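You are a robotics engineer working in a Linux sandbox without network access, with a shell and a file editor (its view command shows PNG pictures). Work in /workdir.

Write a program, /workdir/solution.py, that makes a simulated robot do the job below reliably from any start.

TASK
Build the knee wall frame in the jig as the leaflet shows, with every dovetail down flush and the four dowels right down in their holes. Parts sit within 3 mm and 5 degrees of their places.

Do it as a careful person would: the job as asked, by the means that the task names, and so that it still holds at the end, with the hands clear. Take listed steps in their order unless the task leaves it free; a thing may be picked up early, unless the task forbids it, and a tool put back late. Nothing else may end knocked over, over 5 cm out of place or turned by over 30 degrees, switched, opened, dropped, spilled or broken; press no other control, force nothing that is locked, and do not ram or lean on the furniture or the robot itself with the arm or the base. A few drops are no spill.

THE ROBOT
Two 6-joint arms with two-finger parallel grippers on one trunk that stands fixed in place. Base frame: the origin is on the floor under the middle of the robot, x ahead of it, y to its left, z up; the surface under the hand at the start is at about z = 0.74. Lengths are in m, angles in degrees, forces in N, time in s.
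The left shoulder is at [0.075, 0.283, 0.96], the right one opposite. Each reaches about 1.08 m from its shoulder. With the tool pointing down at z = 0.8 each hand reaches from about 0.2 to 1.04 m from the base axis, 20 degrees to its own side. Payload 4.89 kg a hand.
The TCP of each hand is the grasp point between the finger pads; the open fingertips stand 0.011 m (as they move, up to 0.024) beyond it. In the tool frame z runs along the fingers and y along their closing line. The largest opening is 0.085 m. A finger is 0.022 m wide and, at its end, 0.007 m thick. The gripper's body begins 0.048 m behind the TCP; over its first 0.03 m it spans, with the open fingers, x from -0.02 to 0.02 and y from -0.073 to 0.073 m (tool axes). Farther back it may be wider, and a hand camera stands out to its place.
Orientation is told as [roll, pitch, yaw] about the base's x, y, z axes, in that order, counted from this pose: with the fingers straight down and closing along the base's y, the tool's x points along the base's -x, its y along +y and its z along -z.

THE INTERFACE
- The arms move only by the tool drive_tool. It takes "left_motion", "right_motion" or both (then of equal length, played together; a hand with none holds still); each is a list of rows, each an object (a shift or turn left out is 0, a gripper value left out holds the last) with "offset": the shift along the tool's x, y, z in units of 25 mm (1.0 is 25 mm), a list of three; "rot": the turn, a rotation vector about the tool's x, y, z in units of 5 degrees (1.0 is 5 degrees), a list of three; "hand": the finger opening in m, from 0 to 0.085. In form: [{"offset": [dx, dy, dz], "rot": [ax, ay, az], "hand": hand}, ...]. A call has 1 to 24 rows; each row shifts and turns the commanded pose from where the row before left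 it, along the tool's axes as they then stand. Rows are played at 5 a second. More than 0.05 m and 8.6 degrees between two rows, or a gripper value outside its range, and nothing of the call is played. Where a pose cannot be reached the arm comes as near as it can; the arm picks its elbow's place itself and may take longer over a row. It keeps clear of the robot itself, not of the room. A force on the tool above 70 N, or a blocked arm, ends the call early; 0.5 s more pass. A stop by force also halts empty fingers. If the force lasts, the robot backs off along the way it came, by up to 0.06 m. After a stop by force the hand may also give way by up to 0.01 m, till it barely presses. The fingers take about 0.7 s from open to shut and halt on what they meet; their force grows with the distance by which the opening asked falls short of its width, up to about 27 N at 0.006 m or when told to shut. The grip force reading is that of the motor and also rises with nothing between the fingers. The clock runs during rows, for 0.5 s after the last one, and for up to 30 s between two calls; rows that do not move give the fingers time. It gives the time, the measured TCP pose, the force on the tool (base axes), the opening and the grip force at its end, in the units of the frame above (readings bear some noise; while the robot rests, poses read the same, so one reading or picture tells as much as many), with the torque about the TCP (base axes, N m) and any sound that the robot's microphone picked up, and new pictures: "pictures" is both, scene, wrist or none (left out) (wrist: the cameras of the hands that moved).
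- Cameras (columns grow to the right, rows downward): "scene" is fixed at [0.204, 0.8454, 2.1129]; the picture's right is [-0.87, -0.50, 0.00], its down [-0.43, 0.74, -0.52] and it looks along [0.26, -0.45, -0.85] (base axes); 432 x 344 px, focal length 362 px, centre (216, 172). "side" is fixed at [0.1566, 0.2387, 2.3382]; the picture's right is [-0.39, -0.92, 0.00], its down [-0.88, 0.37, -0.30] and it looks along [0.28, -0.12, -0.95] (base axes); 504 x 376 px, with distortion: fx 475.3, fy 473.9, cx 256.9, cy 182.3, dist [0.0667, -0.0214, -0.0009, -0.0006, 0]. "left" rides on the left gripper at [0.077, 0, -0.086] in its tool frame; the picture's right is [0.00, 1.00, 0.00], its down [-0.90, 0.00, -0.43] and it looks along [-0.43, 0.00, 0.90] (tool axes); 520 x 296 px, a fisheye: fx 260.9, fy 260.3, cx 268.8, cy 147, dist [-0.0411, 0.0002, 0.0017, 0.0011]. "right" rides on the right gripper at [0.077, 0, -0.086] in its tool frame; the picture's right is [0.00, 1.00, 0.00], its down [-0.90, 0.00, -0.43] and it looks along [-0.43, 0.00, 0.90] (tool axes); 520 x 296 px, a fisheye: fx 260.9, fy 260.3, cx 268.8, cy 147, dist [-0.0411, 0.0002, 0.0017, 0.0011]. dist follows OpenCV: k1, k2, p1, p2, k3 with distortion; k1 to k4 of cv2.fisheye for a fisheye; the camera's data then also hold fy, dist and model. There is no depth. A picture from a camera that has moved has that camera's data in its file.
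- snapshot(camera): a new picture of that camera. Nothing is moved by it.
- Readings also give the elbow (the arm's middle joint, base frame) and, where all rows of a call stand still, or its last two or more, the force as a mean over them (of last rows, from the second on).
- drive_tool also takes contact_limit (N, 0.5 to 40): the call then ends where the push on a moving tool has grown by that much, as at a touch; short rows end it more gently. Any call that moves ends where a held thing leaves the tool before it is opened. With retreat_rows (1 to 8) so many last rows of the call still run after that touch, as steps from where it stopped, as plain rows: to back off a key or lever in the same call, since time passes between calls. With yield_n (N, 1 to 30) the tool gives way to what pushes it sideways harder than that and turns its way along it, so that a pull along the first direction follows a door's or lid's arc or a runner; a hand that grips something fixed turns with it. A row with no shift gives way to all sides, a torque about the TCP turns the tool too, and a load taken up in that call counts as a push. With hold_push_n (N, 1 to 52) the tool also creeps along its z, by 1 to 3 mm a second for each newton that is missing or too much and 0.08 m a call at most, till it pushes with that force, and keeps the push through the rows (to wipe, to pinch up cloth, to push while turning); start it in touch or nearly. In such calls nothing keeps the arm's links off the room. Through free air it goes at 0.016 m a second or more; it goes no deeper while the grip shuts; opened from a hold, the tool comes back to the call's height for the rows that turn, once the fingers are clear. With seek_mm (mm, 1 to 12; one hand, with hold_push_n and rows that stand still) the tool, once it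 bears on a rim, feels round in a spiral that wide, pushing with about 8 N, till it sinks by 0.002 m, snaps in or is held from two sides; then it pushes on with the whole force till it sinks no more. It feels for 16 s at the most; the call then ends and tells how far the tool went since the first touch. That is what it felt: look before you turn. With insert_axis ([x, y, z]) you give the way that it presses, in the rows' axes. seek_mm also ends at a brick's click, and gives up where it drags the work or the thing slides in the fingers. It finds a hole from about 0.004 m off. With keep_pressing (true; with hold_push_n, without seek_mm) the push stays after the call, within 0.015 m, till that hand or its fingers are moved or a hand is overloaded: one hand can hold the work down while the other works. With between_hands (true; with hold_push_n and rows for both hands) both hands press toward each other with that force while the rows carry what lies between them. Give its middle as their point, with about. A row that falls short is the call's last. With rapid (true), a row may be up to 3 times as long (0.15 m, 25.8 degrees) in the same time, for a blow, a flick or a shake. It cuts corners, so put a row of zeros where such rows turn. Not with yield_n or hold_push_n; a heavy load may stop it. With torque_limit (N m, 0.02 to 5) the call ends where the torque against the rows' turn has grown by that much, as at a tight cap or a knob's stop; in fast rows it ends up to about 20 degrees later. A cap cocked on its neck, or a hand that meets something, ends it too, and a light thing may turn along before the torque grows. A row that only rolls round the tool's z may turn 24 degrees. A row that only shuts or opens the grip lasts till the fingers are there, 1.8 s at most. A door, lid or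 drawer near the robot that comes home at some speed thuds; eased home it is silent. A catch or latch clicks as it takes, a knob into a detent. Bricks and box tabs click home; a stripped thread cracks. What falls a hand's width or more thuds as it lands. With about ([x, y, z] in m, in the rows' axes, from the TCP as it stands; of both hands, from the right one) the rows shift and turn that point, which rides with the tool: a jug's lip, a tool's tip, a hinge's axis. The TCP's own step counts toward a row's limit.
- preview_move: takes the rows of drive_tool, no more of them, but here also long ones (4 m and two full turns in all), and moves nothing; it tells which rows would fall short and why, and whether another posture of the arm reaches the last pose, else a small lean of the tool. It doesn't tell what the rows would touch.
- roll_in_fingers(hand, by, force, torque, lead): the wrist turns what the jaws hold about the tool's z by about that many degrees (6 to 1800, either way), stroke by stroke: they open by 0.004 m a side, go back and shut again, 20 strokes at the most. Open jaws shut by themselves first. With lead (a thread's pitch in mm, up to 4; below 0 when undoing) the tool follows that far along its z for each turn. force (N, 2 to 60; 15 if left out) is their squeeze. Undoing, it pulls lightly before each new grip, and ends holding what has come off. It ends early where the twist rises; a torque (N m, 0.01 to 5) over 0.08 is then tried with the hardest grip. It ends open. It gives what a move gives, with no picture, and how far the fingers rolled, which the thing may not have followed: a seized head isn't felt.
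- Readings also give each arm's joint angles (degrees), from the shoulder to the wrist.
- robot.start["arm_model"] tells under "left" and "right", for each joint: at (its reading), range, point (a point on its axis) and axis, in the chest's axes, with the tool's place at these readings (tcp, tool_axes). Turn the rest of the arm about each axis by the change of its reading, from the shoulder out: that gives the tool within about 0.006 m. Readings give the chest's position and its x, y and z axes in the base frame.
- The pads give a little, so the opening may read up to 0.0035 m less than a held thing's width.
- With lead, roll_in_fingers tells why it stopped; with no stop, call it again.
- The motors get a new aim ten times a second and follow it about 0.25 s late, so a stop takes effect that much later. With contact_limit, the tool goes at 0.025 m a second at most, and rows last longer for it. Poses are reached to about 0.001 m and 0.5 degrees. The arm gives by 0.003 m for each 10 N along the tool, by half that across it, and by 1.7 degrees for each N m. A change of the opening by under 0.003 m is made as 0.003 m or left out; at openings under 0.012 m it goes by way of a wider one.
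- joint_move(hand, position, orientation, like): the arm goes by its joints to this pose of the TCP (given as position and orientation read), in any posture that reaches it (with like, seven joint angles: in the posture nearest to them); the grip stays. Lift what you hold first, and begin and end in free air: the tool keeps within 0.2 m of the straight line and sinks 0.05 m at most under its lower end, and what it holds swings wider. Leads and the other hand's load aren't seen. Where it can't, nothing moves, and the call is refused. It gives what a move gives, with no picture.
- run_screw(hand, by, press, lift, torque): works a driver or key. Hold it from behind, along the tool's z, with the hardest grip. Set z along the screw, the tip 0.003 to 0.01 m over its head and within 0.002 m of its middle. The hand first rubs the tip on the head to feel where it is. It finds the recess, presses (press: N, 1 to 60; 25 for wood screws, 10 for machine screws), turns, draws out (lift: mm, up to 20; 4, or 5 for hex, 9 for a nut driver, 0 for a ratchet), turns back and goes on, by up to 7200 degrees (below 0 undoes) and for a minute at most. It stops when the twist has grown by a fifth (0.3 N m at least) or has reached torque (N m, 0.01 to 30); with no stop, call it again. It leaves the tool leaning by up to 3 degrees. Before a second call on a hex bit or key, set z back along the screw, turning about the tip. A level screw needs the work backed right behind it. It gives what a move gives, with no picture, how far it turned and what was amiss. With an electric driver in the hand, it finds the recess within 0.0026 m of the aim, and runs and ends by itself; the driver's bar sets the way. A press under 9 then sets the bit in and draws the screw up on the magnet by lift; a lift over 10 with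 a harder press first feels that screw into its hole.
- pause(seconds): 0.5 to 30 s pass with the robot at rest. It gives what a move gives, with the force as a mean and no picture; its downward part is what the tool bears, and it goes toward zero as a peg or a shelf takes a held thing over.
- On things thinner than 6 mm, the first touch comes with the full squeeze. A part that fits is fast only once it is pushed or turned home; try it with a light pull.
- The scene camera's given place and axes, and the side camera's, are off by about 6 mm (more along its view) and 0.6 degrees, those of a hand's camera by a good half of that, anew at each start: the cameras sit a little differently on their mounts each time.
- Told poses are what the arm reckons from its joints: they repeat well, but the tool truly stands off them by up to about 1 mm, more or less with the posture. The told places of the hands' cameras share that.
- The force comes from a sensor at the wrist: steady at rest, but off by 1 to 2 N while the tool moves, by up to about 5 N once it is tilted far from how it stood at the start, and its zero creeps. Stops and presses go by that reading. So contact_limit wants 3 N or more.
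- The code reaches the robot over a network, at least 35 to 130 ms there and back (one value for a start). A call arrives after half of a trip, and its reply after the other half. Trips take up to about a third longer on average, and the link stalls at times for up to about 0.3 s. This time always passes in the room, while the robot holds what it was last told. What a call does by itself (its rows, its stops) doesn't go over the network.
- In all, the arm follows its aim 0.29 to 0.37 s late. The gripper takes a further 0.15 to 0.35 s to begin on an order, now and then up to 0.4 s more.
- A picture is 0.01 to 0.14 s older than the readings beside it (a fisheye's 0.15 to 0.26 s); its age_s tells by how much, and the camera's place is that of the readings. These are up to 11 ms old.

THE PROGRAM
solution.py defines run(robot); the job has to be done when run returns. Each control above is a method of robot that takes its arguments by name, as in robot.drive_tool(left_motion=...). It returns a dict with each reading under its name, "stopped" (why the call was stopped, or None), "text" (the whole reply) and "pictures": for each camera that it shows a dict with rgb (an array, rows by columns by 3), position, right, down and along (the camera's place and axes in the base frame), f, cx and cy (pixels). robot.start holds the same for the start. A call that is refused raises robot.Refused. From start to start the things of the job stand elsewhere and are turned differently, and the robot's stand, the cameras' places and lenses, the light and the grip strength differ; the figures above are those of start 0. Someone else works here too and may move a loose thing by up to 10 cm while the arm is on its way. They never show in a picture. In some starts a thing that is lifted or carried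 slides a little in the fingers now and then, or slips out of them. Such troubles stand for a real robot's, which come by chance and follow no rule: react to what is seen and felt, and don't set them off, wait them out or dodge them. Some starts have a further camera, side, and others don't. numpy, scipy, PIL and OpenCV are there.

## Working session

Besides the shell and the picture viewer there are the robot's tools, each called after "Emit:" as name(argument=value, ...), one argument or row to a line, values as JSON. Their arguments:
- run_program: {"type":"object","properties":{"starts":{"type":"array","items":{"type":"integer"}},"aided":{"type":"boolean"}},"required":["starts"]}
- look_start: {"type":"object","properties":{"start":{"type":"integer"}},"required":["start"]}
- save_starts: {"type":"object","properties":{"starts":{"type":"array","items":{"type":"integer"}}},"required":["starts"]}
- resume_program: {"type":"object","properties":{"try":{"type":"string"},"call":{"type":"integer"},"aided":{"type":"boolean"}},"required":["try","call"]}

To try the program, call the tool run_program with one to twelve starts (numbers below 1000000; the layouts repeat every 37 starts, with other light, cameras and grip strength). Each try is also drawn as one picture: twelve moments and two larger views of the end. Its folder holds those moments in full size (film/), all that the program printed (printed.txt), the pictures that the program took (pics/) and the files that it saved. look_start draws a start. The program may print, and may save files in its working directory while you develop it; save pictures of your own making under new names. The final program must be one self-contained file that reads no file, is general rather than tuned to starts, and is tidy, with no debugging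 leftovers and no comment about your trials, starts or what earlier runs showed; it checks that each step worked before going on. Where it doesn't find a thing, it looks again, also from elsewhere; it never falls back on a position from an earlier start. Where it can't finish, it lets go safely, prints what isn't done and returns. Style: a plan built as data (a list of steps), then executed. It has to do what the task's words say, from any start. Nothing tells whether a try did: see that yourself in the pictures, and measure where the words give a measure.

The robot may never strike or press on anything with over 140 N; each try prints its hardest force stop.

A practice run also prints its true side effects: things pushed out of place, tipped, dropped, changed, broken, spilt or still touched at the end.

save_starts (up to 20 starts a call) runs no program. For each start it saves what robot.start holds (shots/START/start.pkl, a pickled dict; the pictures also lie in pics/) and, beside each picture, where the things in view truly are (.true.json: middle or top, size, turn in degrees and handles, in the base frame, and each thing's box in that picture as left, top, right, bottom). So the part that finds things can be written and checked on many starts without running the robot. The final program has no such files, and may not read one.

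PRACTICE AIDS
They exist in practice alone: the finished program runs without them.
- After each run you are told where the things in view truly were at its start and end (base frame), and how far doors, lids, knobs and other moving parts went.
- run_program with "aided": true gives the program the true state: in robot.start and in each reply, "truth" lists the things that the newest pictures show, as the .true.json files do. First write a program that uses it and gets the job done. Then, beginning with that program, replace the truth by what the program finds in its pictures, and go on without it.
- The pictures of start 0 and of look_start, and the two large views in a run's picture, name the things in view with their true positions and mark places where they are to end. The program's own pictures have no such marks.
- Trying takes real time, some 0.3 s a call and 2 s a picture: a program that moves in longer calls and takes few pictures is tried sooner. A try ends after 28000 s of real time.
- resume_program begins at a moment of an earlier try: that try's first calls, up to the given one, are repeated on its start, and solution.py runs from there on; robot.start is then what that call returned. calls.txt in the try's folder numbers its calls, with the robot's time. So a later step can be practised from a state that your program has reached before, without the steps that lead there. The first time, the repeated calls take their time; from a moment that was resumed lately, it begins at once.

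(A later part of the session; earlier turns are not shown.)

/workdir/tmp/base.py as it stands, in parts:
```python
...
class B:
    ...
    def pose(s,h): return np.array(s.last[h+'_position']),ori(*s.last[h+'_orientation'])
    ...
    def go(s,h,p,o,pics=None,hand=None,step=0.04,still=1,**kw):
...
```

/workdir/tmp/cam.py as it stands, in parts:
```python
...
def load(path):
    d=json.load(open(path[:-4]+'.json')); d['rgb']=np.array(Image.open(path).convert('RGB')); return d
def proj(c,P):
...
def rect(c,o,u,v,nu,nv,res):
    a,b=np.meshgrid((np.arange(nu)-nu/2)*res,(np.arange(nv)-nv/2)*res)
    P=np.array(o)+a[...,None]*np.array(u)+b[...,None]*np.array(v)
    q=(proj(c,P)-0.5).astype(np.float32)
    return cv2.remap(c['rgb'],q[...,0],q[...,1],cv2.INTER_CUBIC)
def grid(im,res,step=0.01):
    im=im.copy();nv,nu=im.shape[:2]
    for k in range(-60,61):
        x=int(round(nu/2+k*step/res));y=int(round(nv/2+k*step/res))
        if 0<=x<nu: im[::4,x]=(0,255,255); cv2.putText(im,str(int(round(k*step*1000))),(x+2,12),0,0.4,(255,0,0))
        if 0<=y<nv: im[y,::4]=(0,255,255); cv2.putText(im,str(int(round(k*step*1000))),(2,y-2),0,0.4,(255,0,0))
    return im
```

View /workdir/tmp/a.png

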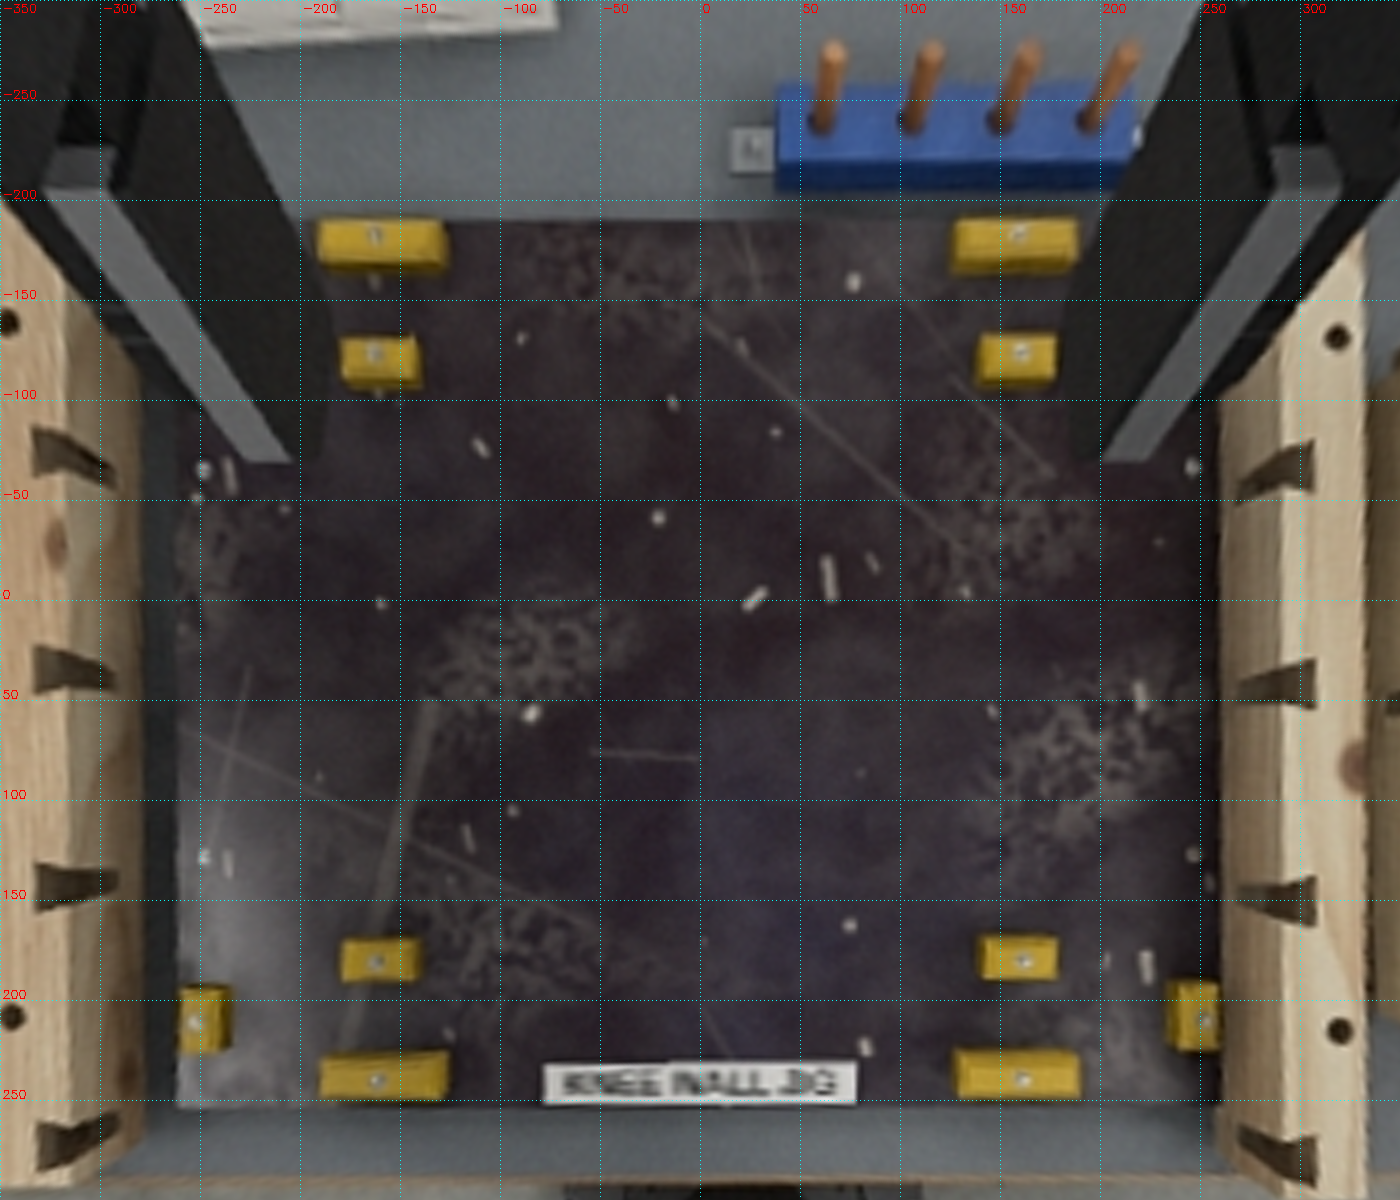

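View /workdir/tmp/b.png

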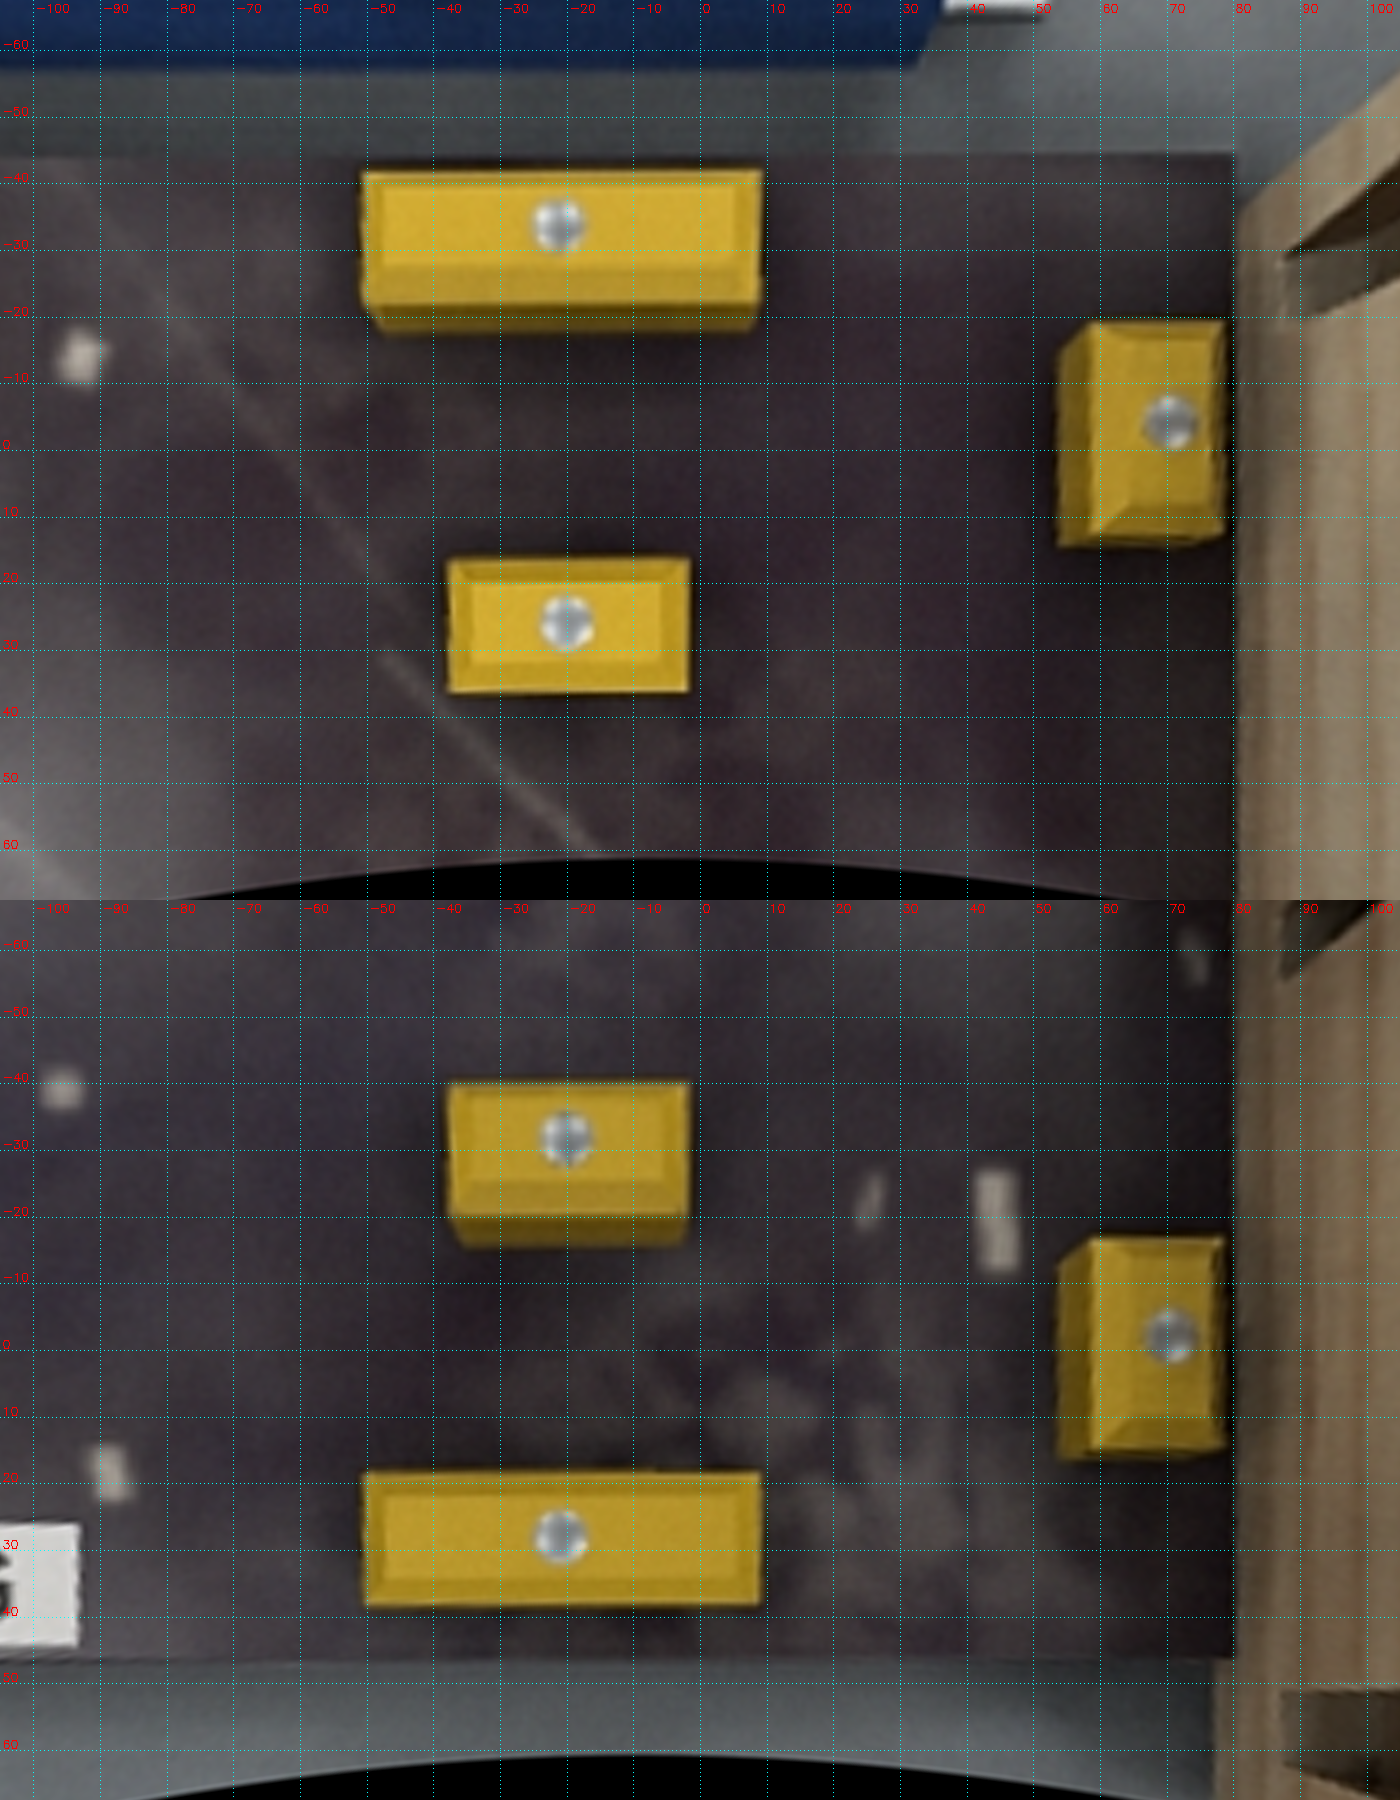

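```bash
cd /workdir; cat > tmp/geo.py <<'E'
import sys; sys.path.insert(0,'/workdir/tmp')
from cam import *
from scipy.spatial.transform import Rotation as Rot
from scipy.optimize import least_squares
from scipy.ndimage import map_coordinates
G0=dict(W=38,tn=16,tw=24,tl=14.5,sn=17.7,sw=25.5,sd=15,Lp=480,Ls=323,Lr=163,Ln=81,Lj=54,e=221,j=101,r=88,hx=164.5,hy=8,hr=6.5,
        px=181,gap=38.6,sW=20,oL=60,oy=160,iL=36,iy=159,eL=32,ey=240.3,sz=30,H=63)
def outline(g,L,tails,up,dn):
    w=g['W']/2; P=[]
    def side(xs):
        Q=[(L/2,w)]
        for x in sorted(xs,reverse=True): Q+=[(x+g['sn']/2,w),(x+g['sw']/2,w-g['sd']),(x-g['sw']/2,w-g['sd']),(x-g['sn']/2,w)]
        Q+=[(-L/2,w)]
        if tails: Q+=[(-L/2,g['tn']/2),(-L/2-g['tl'],g['tw']/2),(-L/2-g['tl'],-g['tw']/2),(-L/2,-g['tn']/2)]
        return np.array(Q)
    return np.vstack([side(up),-side(dn)])
def loops(g,k):
    if k=='jig':
        out=[]
        for a in(1,-1):
            for b in(1,-1):
                o=g['gap']/2+g['sW']/2
                for cx,cy,sx,sy in[(g['px']+o,g['oy'],g['sW'],g['oL']),(g['px']-o,g['iy'],g['sW'],g['iL']),(g['px'],g['ey']+g['sW']/2,g['eL'],g['sW'])]:
                    out.append(np.array([(a*cx+i*sx/2,b*cy+j*sy/2,g['sz']) for i,j in[(1,1),(-1,1),(-1,-1),(1,-1)]])/1000)
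        return out
    a={'plate':(g['Lp'],0,[0,g['e'],-g['e'],g['j'],-g['j']],[]),'end':(g['Ls'],1,[0],[]),'jamb':(g['Ls'],1,[0],[g['r'],-g['r']]),'rail':(g['Lr'],1,[0],[]),'nog':(g['Ln'],1,[],[]),'jack':(g['Lj'],1,[],[])}[k]
    P=outline(g,*a); out=[np.c_[P,np.full(len(P),g['H'])]/1000]
    if k=='plate':
        t=-np.arange(12)*np.pi/6
        for s in(1,-1): out.append(np.c_[s*g['hx']+g['hr']*np.cos(t),-g['hy']+g['hr']*np.sin(t),0*t+g['H']]/1000)
    return out
def segs(g,k):
    L=loops(g,k); return np.vstack(L),np.vstack([np.roll(l,-1,0) for l in L])
def samples(k):
    A,B=segs(G0,k); I=[];T=[]
    for i,(a,b) in enumerate(zip(A,B)):
        l=np.linalg.norm(b-a); n=max(1,int((l-0.003)/0.003))
        t=(np.arange(n)+.5)/n; m=min(0.0015/l,0.4); I+=[i]*n;T+=list(m+t*(1-2*m))
    return np.array(I),np.array(T)
def corr(c,x):
    R=np.array([c['right'],c['down'],c['along']]).T
    d=dict(c); d['position']=c['position']+R@x[3:6]/1000; R=R@Rot.from_rotvec(np.radians(x[:3])).as_matrix()
    d['right'],d['down'],d['along']=R.T; return d
def world(P,b):
    return P@Rot.from_euler('z',b[2],degrees=True).as_matrix().T+[b[0]/1000,b[1]/1000,0.74]
def measure(c,P,Tn,rng,jig):
    q=proj(c,P); t=proj(c,P+Tn*1e-4)-q; t/=np.linalg.norm(t,axis=1)[:,None]
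    n=np.c_[t[:,1],-t[:,0]]
    out=np.cross(Tn,[0,0,1.]); s=np.sign(((proj(c,P+out*1e-4)-q)*n).sum(1)); n*=s[:,None]
    o=np.arange(-rng-1,rng+1.01,0.25)
    S=q[:,None]+o[None,:,None]*n[:,None]-0.5
    F=c['F']; pr=sum(map_coordinates(F,[S[...,1]+k*t[:,None,1],S[...,0]+k*t[:,None,0]],order=3,prefilter=False) for k in(-1,0,1))/3
    g=pr[:,:-6]-pr[:,6:]; o=o[3:-3]
    i=np.clip(g.argmax(1),1,len(o)-2); r=np.arange(len(q)); a,b,d=g[r,i-1],g[r,i],g[r,i+1]
    off=o[i]+0.25*np.clip(0.5*(a-d)/(a-2*b+d-1e-9),-1,1)
    ok=(b>12)&(i>1)&(i<len(o)-2)&(q[:,0]>20)&(q[:,0]<500)&(q[:,1]>4)&(q[:,1]<290)&~((q[:,1]>180)&(np.abs(q[:,0]-269)>78))
    ok&=np.hypot(q[:,0]-269,q[:,1]-147)<235
    if jig: ok&=((c['position']-P)*out).sum(1)<0.02*np.linalg.norm(c['position']-P,axis=1)
    return q+off[:,None]*n,n,ok
if __name__=='__main__':
    from scipy.ndimage import spline_filter
    P='/workdir/runs/004_start0/pics/'
    V=[load(P+f'{i:03d}_right.png') for i in(15,17,18,20,21,23,24,27,28,31,32,33)]
    for c in V: c['position']=np.array(c['position']); c['F']=spline_filter(c['rgb'][...,0].astype(float))
    bodies=[('jig',[570,50,0]),('plate',[556,-240,0]),('end',[551,-316,3]),('jamb',[527,-411,1]),('rail',[609,-555,-49]),('nog',[889,-348,1]),('jack',[375,-528,50]),('plate',[565,362,180])]
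    keys=list(G0); nb=len(bodies); S={k:samples(k) for k,_ in bodies}
    x=np.r_[np.zeros(7),np.ravel([b for _,b in bodies]),[G0[k] for k in keys],np.zeros(6*len(V))].astype(float); x0=x.copy()
    def unpack(x):
        g=dict(zip(keys,x[7+3*nb:7+3*nb+len(keys)])); sl=x[7+3*nb+len(keys):].reshape(-1,6)
        C=[corr(c,x[:6]+s) for c,s in zip(V,sl)]; W=[]
        for i,(k,_) in enumerate(bodies):
            A,B=segs(g,k); I,T=S[k]; b=x[7+3*i:10+3*i]; A=world(A,b)[I];B=world(B,b)[I]
            W.append((A+(B-A)*T[:,None],(B-A)/np.linalg.norm(B-A,axis=1)[:,None]))
        return g,C,W
    for it,rng in enumerate([7,5,3,2,2,1.5]):
        g,C,W=unpack(x); M=[]
        for vi,c in enumerate(C):
            for bi,(Pw,Tn) in enumerate(W):
                m,n,ok=measure(c,Pw,Tn,rng,bi==0)
                if ok.sum()>5: M.append((vi,bi,ok,m[ok],n[ok]))
        sg=np.r_[[1,1,1,5,5,5,0.01 if it<3 else 1],np.full(3*nb,5),[0.01 if it<2 or k in('H',) else 2 for k in keys],np.tile([.04,.04,.04,.3,.3,.3],len(V))]
        def f(x,raw=False):
            g,C,W=unpack(x); r=np.concatenate([((proj(C[vi],W[bi][0][ok])-m)*n).sum(1)+x[6] for vi,bi,ok,m,n in M])
            if raw: return r
            s=rng/6; return np.r_[np.sign(r)*s*np.sqrt(np.log1p((r/s)**2))/0.3,(x-x0)/sg]
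        x=least_squares(f,x,x_scale=sg,max_nfev=8).x; r=f(x,True)
        print(len(r),np.median(np.abs(r)),x[:7].round(3))
    g,C,W=unpack(x); print({k:round(v,2) for k,v in g.items()}); print(x[7:7+3*nb].reshape(-1,3).round(2)); print(x[7+3*nb+len(keys):].reshape(-1,6).round(2))
    import pickle; pickle.dump(C,open('/workdir/tmp/C.pkl','wb'))
E
time python3 tmp/geo.py
```

```text
5201 0.15435138783203325 [-0.119  0.192  0.062 -0.156  1.225  1.59   0.038]
5137 0.14886545753073735 [-0.12   0.134  0.14  -0.534  0.966  1.728  0.033]
5113 0.11604433542845144 [-0.093  0.049  0.15  -0.69   0.962  2.265  0.027]
5190 0.11508328933353255 [-0.093  0.036  0.152 -0.638  0.96   2.259  0.057]
5194 0.11462904092684223 [-0.093  0.037  0.153 -0.65   0.957  2.265  0.057]
5195 0.11395668642669421 [-0.096  0.035  0.156 -0.643  0.936  2.257  0.056]
{'W': np.float64(37.94), 'tn': np.float64(15.94), 'tw': np.float64(24.08), 'tl': np.float64(14.87), 'sn': np.float64(17.23), 'sw': np.float64(25.57), 'sd': np.float64(15.47), 'Lp': np.float64(479.92), 'Ls': np.float64(322.51), 'Lr': np.float64(162.7), 'Ln': np.float64(80.98), 'Lj': np.float64(53.45), 'e': np.float64(221.04), 'j': np.float64(100.98), 'r': np.float64(88.13), 'hx': np.float64(160.79), 'hy': np.float64(7.25), 'hr': np.float64(6.36), 'px': np.float64(181.06), 'gap': np.float64(39.2), 'sW': np.float64(20.05), 'oL': np.float64(60.39), 'oy': np.float64(160.1), 'iL': np.float64(36.41), 'iy': np.float64(161.16), 'eL': np.float64(32.29), 'ey': np.float64(240.72), 'sz': np.float64(26.07), 'H': np.float64(63.0)}
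[[ 5.7424e+02  5.0360e+01  2.0000e-02]
 [ 5.5566e+02 -2.3953e+02 -2.0000e-02]
 [ 5.5065e+02 -3.1581e+02  2.9000e+00]
 [ 5.2612e+02 -4.1115e+02  1.3900e+00]
 [ 6.0874e+02 -5.5538e+02 -4.9250e+01]
 [ 8.8944e+02 -3.4788e+02  1.1200e+00]
 [ 3.7427e+02 -5.2828e+02  4.9750e+01]
 [ 5.6405e+02  3.6310e+02  1.8033e+02]]
[[-0.03 -0.06 -0.    0.36  0.38 -0.32]
 [ 0.03  0.    0.02 -0.27 -0.12 -0.19]
 [ 0.02 -0.02 -0.05 -0.15 -0.23 -0.31]
 [ 0.09 -0.04 -0.06 -0.3  -0.14 -0.13]
 [ 0.03 -0.03  0.06 -0.09  0.03  0.23]
 [-0.03  0.    0.    0.11 -0.14  0.01]
 [ 0.02  0.01  0.   -0.21  0.13  0.05]
 [ 0.01  0.04  0.04 -0.   -0.01  0.65]
 [-0.    0.01  0.01  0.18 -0.17 -0.4 ]
 [ 0.   -0.   -0.01 -0.14 -0.22  0.16]
 [-0.    0.   -0.    0.    0.    0.  ]
 [-0.15  0.08 -0.    0.5   0.49  0.26]]
real	0m24.940s
user	0m33.904s
sys	0m0.412s
```

```bash
cd /workdir; python3 - <<'E'
import sys,pickle; sys.path.insert(0,'tmp')
from cam import *
C=dict(zip((15,17,18,20,21,23,24,27,28,31,32,33),pickle.load(open('tmp/C.pkl','rb'))))
r=0.0001
def fr(x,y,a): a=np.radians(a); return np.array([x,y,0]),np.array([np.cos(a),np.sin(a),0]),np.array([-np.sin(a),np.cos(a),0])
z=np.array([0,0,1.])
o,u,v=fr(.88944,-.34788,1.12)
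def br(a): return np.uint8(np.clip(a*1.5,0,255))
a=grid(br(rect(C[28],o+v*0.019+z*0.773,u,-z,1400,750,r)),r)
b=grid(br(rect(C[17],o-u*0.0555+z*0.773,-v,-z,700,750,r)),r)
o,u,v=fr(.55566,-.23953,0)
c=grid(br(rect(C[24],o+v*0.019+u*0.221+z*0.773,u,-z,700,750,r)),r)
Image.fromarray(np.vstack([a,np.hstack([b,c])])).save('tmp/a.png')
E
```

```text
(no output)
```

View /workdir/tmp/a.png

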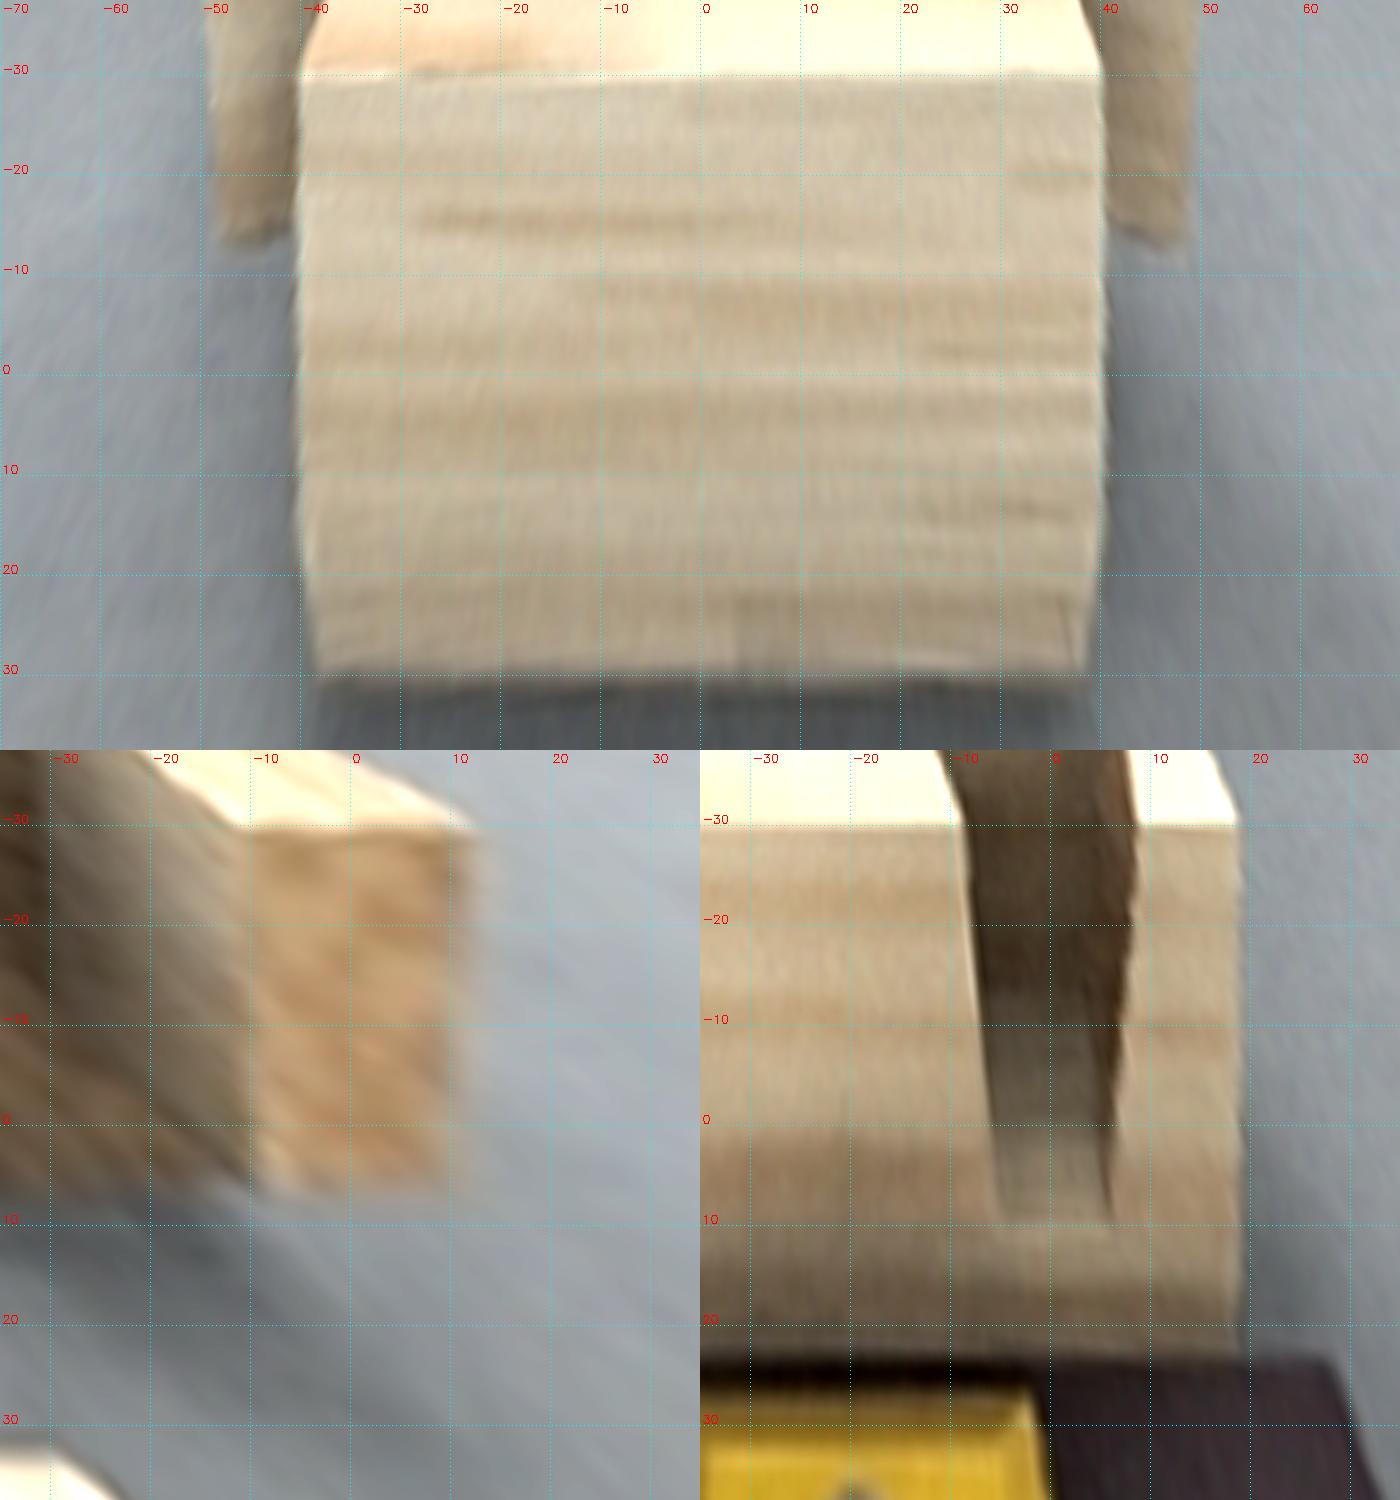

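```bash
cd /workdir; cat tmp/base.py > solution.py; cat >> solution.py <<'E'
J=np.array([0.575,0.05])
def brief(L,h,tag): print('  ',tag,L[h+'_position'],L[h+'_orientation'],'F',L[h+'_contact_force'],'T',L[h+'_wrist_torque'],'gap',L[h+'_finger_gap'],L[h+'_grasp_force'],'t',L['t'],L['stopped'],[k+':'+str(v) for k,v in L.items() if 'sound' in k])
def run(robot):
    b=B(robot); t0=time.time()
    def drive(h,rows,tag,**kw):
        b.last=robot.drive_tool(**{h+'_motion':rows},**kw); brief(b.last,h,tag); return b.last
    def turn(h,p,y0,y1,tilt=0,pics=None,hand=None):
        p0,R=b.pose(h); n=int(abs(y1-y0)//150)+1
        for i in range(1,n+1): b.go(h,p0+(np.array(p)-p0)*i/n,[0,tilt,y0+(y1-y0)*i/n],pics if i==n else None,hand=hand)
    def truth(L,name):
        print('   truth',[(t['centre'],t['yaw'],t['tilt'],t['foot_top_z']) for t in L.get('truth',[]) if name in t['name']])
    b.go('right',[0.55,-0.24,0.95],[0,0,0])
    for i in range(3): drive('right',[{}],'still')
    for i in range(3): drive('right',[{'offset':[0.02,0,0]}],'0.5mm')
    for i in range(3): drive('right',[{'rot':[0,0,0.04]}],'0.2deg')
    jobs=[('right','plate',(0.5557,-0.2395),0,(0.181,0),90),('left','plate',(0.565,0.362),0,(-0.181,0),90),
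      ('right','end',(0.5507,-0.3158),2.9,(0,-0.221),0),('right','jamb',(0.5265,-0.411),1.4,(0,-0.101),180),
      ('left','jamb',(0.596,0.436),5,(0,0.101),0),('left','end',(0.520,0.513),0,(0,0.221),0),
      ('left','nog',(0.779,0.635),76,(0,0.161),90),('left','rail',(0.435,0.631),-3,(0.088,0),-90),
      ('right','nog',(0.889,-0.348),1,(0,-0.161),90),('right','rail',(0.609,-0.555),-49,(-0.088,0),-90),
      ('right','jack',(0.375,-0.528),50,(-0.1345,0),0),('left','jack',(0.635,0.605),6,(0.1345,0),0)]
    yaw={'left':0,'right':0}; prev=None
    b.go('left',[0.4,0.6,1.05],[0,0,0])
    for h,name,p,y,q,y1 in jobs:
        print('==',h,name,time.time()-t0)
        if prev and prev!=h:
            turn(prev,[0.4,0.6 if prev=='left' else -0.6,1.05],yaw[prev],0); yaw[prev]=0
        prev=h
        turn(h,[*p,0.90],yaw[h],y,pics='wrist',hand=0.052)
        b.go(h,[*p,0.791],[0,0,y],step=0.02)
        drive(h,[{'hand':0.0},{}],'grip')
        b.go(h,[*p,0.882],[0,0,y],step=0.02,still=3)
        q=J+q
        turn(h,[*q,0.882],y,y1,pics='wrist'); yaw[h]=y1
        truth(b.last,name)
        b.go(h,[*q,0.872 if name!='plate' else 0.83],[0,0,y1],step=0.02)
        L=b.go(h,[*q,0.798],[0,0,y1],step=0.005,contact_limit=12,pics='wrist')
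        truth(b.last,name)
        L=drive(h,[{}]*6,'press',hold_push_n=25)
        print(L['text'].split('\n')[-3:])
        L=drive(h,[{'hand':0.052},{}],'open')
        b.go(h,[*q,0.93],[0,0,y1],step=0.03,pics='wrist')
        truth(b.last,name)
    turn('left',[0.4,0.6,1.05],yaw['left'],0)
    h='right'
    for k,(a,c) in enumerate([(1,-1),(-1,-1)]):
        p=[0.845,-0.148+0.045*k]; q=J+[a*0.188,c*0.161]
        b.go(h,[*p,0.88],[0,0,0],'wrist',hand=0.03)
        b.go(h,[*p,0.815],[0,0,0],step=0.02)
        drive(h,[{'hand':0.0},{}],'grip')
        b.go(h,[*p,0.90],[0,0,0],step=0.02,still=3,pics='wrist')
        b.go(h,[*q,0.895],[0,0,0],'wrist')
        truth(b.last,'dowel')
        L=b.go(h,[*q,0.84],[0,0,0],step=0.005,contact_limit=8,pics='wrist')
        truth(b.last,'dowel')
        L=drive(h,[{'hand':0.03},{}],'open')
        b.go(h,[*q,0.88],[0,0,0],step=0.03,pics='wrist')
        truth(b.last,'dowel')
        drive(h,[{'hand':0.0},{}],'shut')
        L=b.go(h,[*q,0.835],[0,0,0],step=0.005,contact_limit=8,pics='wrist')
        L=drive(h,[{}]*8,'press',hold_push_n=30)
        b.go(h,[*q,0.90],[0,0,0],step=0.03,pics='wrist')
        truth(b.last,'dowel')
    b.go(h,[0.55,0.05,1.1],[0,15,0],'both',hand=0.085)
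    print(time.time()-t0)
E
```

```text
(no output)
```

Emit:
run_program(
  starts=[0],
  aided=true,
)

```text
start 0: the program ran to its end; ended at 374 s after 164 calls; force stops 0; side effects: knee dowel3 on the floor; picture: runs/005_start0/film.png
truly, at the start (base frame, m): wall plate middle [0.565, 0.362, 0.772], turned -180.0 degrees; wall plate middle [0.556, -0.24, 0.772], turned 0.0 degrees; end stud middle [0.52, 0.513, 0.772], turned 0.0 degrees; end stud middle [0.551, -0.316, 0.772], turned -177.0 degrees; jamb stud middle [0.596, 0.436, 0.772], turned 5.0 degrees; jamb stud middle [0.527, -0.411, 0.772], turned 1.0 degrees; hatch rail middle [0.435, 0.631, 0.772], turned 177.0 degrees; hatch rail middle [0.609, -0.555, 0.772], turned 131.0 degrees; dovetailed nogging middle [0.779, 0.635, 0.771], turned 76.0 degrees; dovetailed nogging middle [0.889, -0.348, 0.771], turned -179.0 degrees; jack stud middle [0.635, 0.605, 0.771], turned -174.0 degrees; jack stud middle [0.375, -0.528, 0.771], turned -130.0 degrees; locating dowel middle [0.845, -0.013, 0.777], turned -90.0 degrees; locating dowel middle [0.845, -0.058, 0.777], turned -90.0 degrees; locating dowel middle [0.845, -0.103, 0.777], turned -90.0 degrees; locating dowel middle [0.845, -0.148, 0.777], turned -90.0 degrees
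truly, at the end (base frame, m): wall plate middle [0.565, 0.366, 0.772], turned -179.0 degrees; wall plate middle [0.756, 0.049, 0.784], turned 90.0 degrees; end stud middle [0.576, 0.271, 0.784], turned 0.0 degrees; end stud middle [0.575, -0.172, 0.784], turned -180.0 degrees; jamb stud middle [0.576, 0.151, 0.784], turned 0.0 degrees; jamb stud middle [0.575, -0.051, 0.784], turned 180.0 degrees; hatch rail middle [0.664, 0.05, 0.784], turned 90.0 degrees; hatch rail middle [0.488, 0.051, 0.784], turned 90.0 degrees; dovetailed nogging middle [0.576, 0.211, 0.783], turned 90.0 degrees; dovetailed nogging middle [0.575, -0.111, 0.783], turned -90.0 degrees; jack stud middle [0.71, 0.05, 0.783], turned 180.0 degrees; jack stud middle [0.415, 0.049, 0.79], turned 171.0 degrees; locating dowel middle [0.845, -0.013, 0.777], turned -90.0 degrees; locating dowel middle [0.845, -0.058, 0.777], turned -90.0 degrees; locating dowel middle [0.053, -0.271, 0.006], turned -50.0 degrees; locating dowel middle [0.764, -0.112, 0.807], turned -56.0 degrees
[0.8456, -0.1033, 0.8155] [-0.1, -0.1, 0.2] F [0.1, 0.1, 0.2] T [-0.01, 0.02, 0.01] gap 0.0299 0.1 t 349.4 None
   grip [0.8456, -0.103, 0.8155] [0.0, -0.1, 0.2] F [0.0, 0.7, 0.4] T [0.08, 0.01, 0.01] gap 0.0119 26.5 t 351.1 None []
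right go [ 0.845 -0.103  0.9  ] -> [0.8451, -0.1035, 0.8999] [-0.1, -0.1, 0.2] F [-0.1, -0.1, -0.8] T [0.01, -0.01, -0.02] gap 0.0119 27.4 t 353.4 None
right go [ 0.387 -0.111  0.895] -> [0.3863, -0.1096, 0.8943] [0.2, 0.2, -0.3] F [0.1, -0.1, -0.4] T [0.02, 0.03, 0.0] gap 0.0119 27.1 t 356.8 None
   truth [([0.845, -0.013, 0.777], -90.0, 0, [0.745, 0.81]), ([0.845, -0.058, 0.777], -90.0, 0, [0.745, 0.81]), ([0.396, -0.11, 0.859], -78.0, 32, [0.828, 0.891]), ([0.764, -0.112, 0.807], -56.0, 0, [0.775, 0.84])]
right go [ 0.387 -0.111  0.84 ] -> [0.3877, -0.1108, 0.8399] [-0.1, -0.3, 0.2] F [0.1, 0.0, 0.6] T [0.0, 0.02, 0.01] gap 0.0119 26.5 t 359.9 None
   truth [([0.845, -0.013, 0.777], -90.0, 0, [0.745, 0.81]), ([0.845, -0.058, 0.777], -90.0, 0, [0.745, 0.81]), ([0.398, -0.111, 0.805], -78.0, 33, [0.774, 0.836]), ([0.764, -0.112, 0.807], -56.0, 0, [0.775, 0.84])]
   open [0.3877, -0.1108, 0.8399] [-0.1, -0.3, 0.2] F [0.3, 0.4, 0.5] T [-0.06, 0.04, 0.01] gap 0.0296 0.1 t 361.4 None []
right go [ 0.387 -0.111  0.88 ] -> [0.3873, -0.1112, 0.8801] [-0.3, 0.0, -0.3] F [0.2, 0.3, -0.5] T [-0.04, 0.03, 0.0] gap 0.0296 0.1 t 362.7 None
   truth [([0.845, -0.013, 0.777], -90.0, 0, [0.745, 0.81]), ([0.845, -0.058, 0.777], -90.0, 0, [0.745, 0.81]), ([0.053, -0.271, 0.006], -50.0, 89, [-0.001, 0.014]), ([0.764, -0.112, 0.807], -56.0, 0, [0.775, 0.84])]
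   shut [0.387, -0.1103, 0.88] [-0.3, 0.0, -0.3] F [0.4, -0.1, -0.3] T [0.0, 0.06, -0.01] gap 0.0 21.6 t 364.2 None []
right go [ 0.387 -0.111  0.835] -> [0.3873, -0.1115, 0.8354] [0.3, -0.1, 0.2] F [0.5, 0.1, 0.4] T [-0.01, 0.08, -0.01] gap 0.0 21.6 t 367.1 None
   press [0.3872, -0.1117, 0.7875] [0.3, -0.1, 0.2] F [-0.1, 0.6, 0.3] T [-0.07, -0.03, 0.01] gap 0.0 21.6 t 369.4 None []
right go [ 0.387 -0.111  0.9  ] -> [0.3873, -0.1105, 0.8999] [0.1, 0.2, 0.2] F [0.4, 0.0, -0.4] T [0.0, 0.06, 0.01] gap 0.0 21.4 t 371.0 None
   truth [([0.845, -0.013, 0.777], -90.0, 0, [0.745, 0.81]), ([0.845, -0.058, 0.777], -90.0, 0, [0.745, 0.81]), ([0.053, -0.271, 0.006], -50.0, 90, [-0.001, 0.013]), ([0.764, -0.112, 0.807], -56.0, 0, [0.775, 0.84])]
right go [0.55 0.05 1.1 ] -> [0.5502, 0.0503, 1.0994] [-0.4, 14.9, -0.2] F [0.9, 0.1, -0.3] T [0.01, 0.13, 0.0] gap 0.0853 0.1 t 373.5 None
448.9302361011505
```

```bash
cd /workdir; ls runs
```

```text
003_start6
004_start0
005_start0
```

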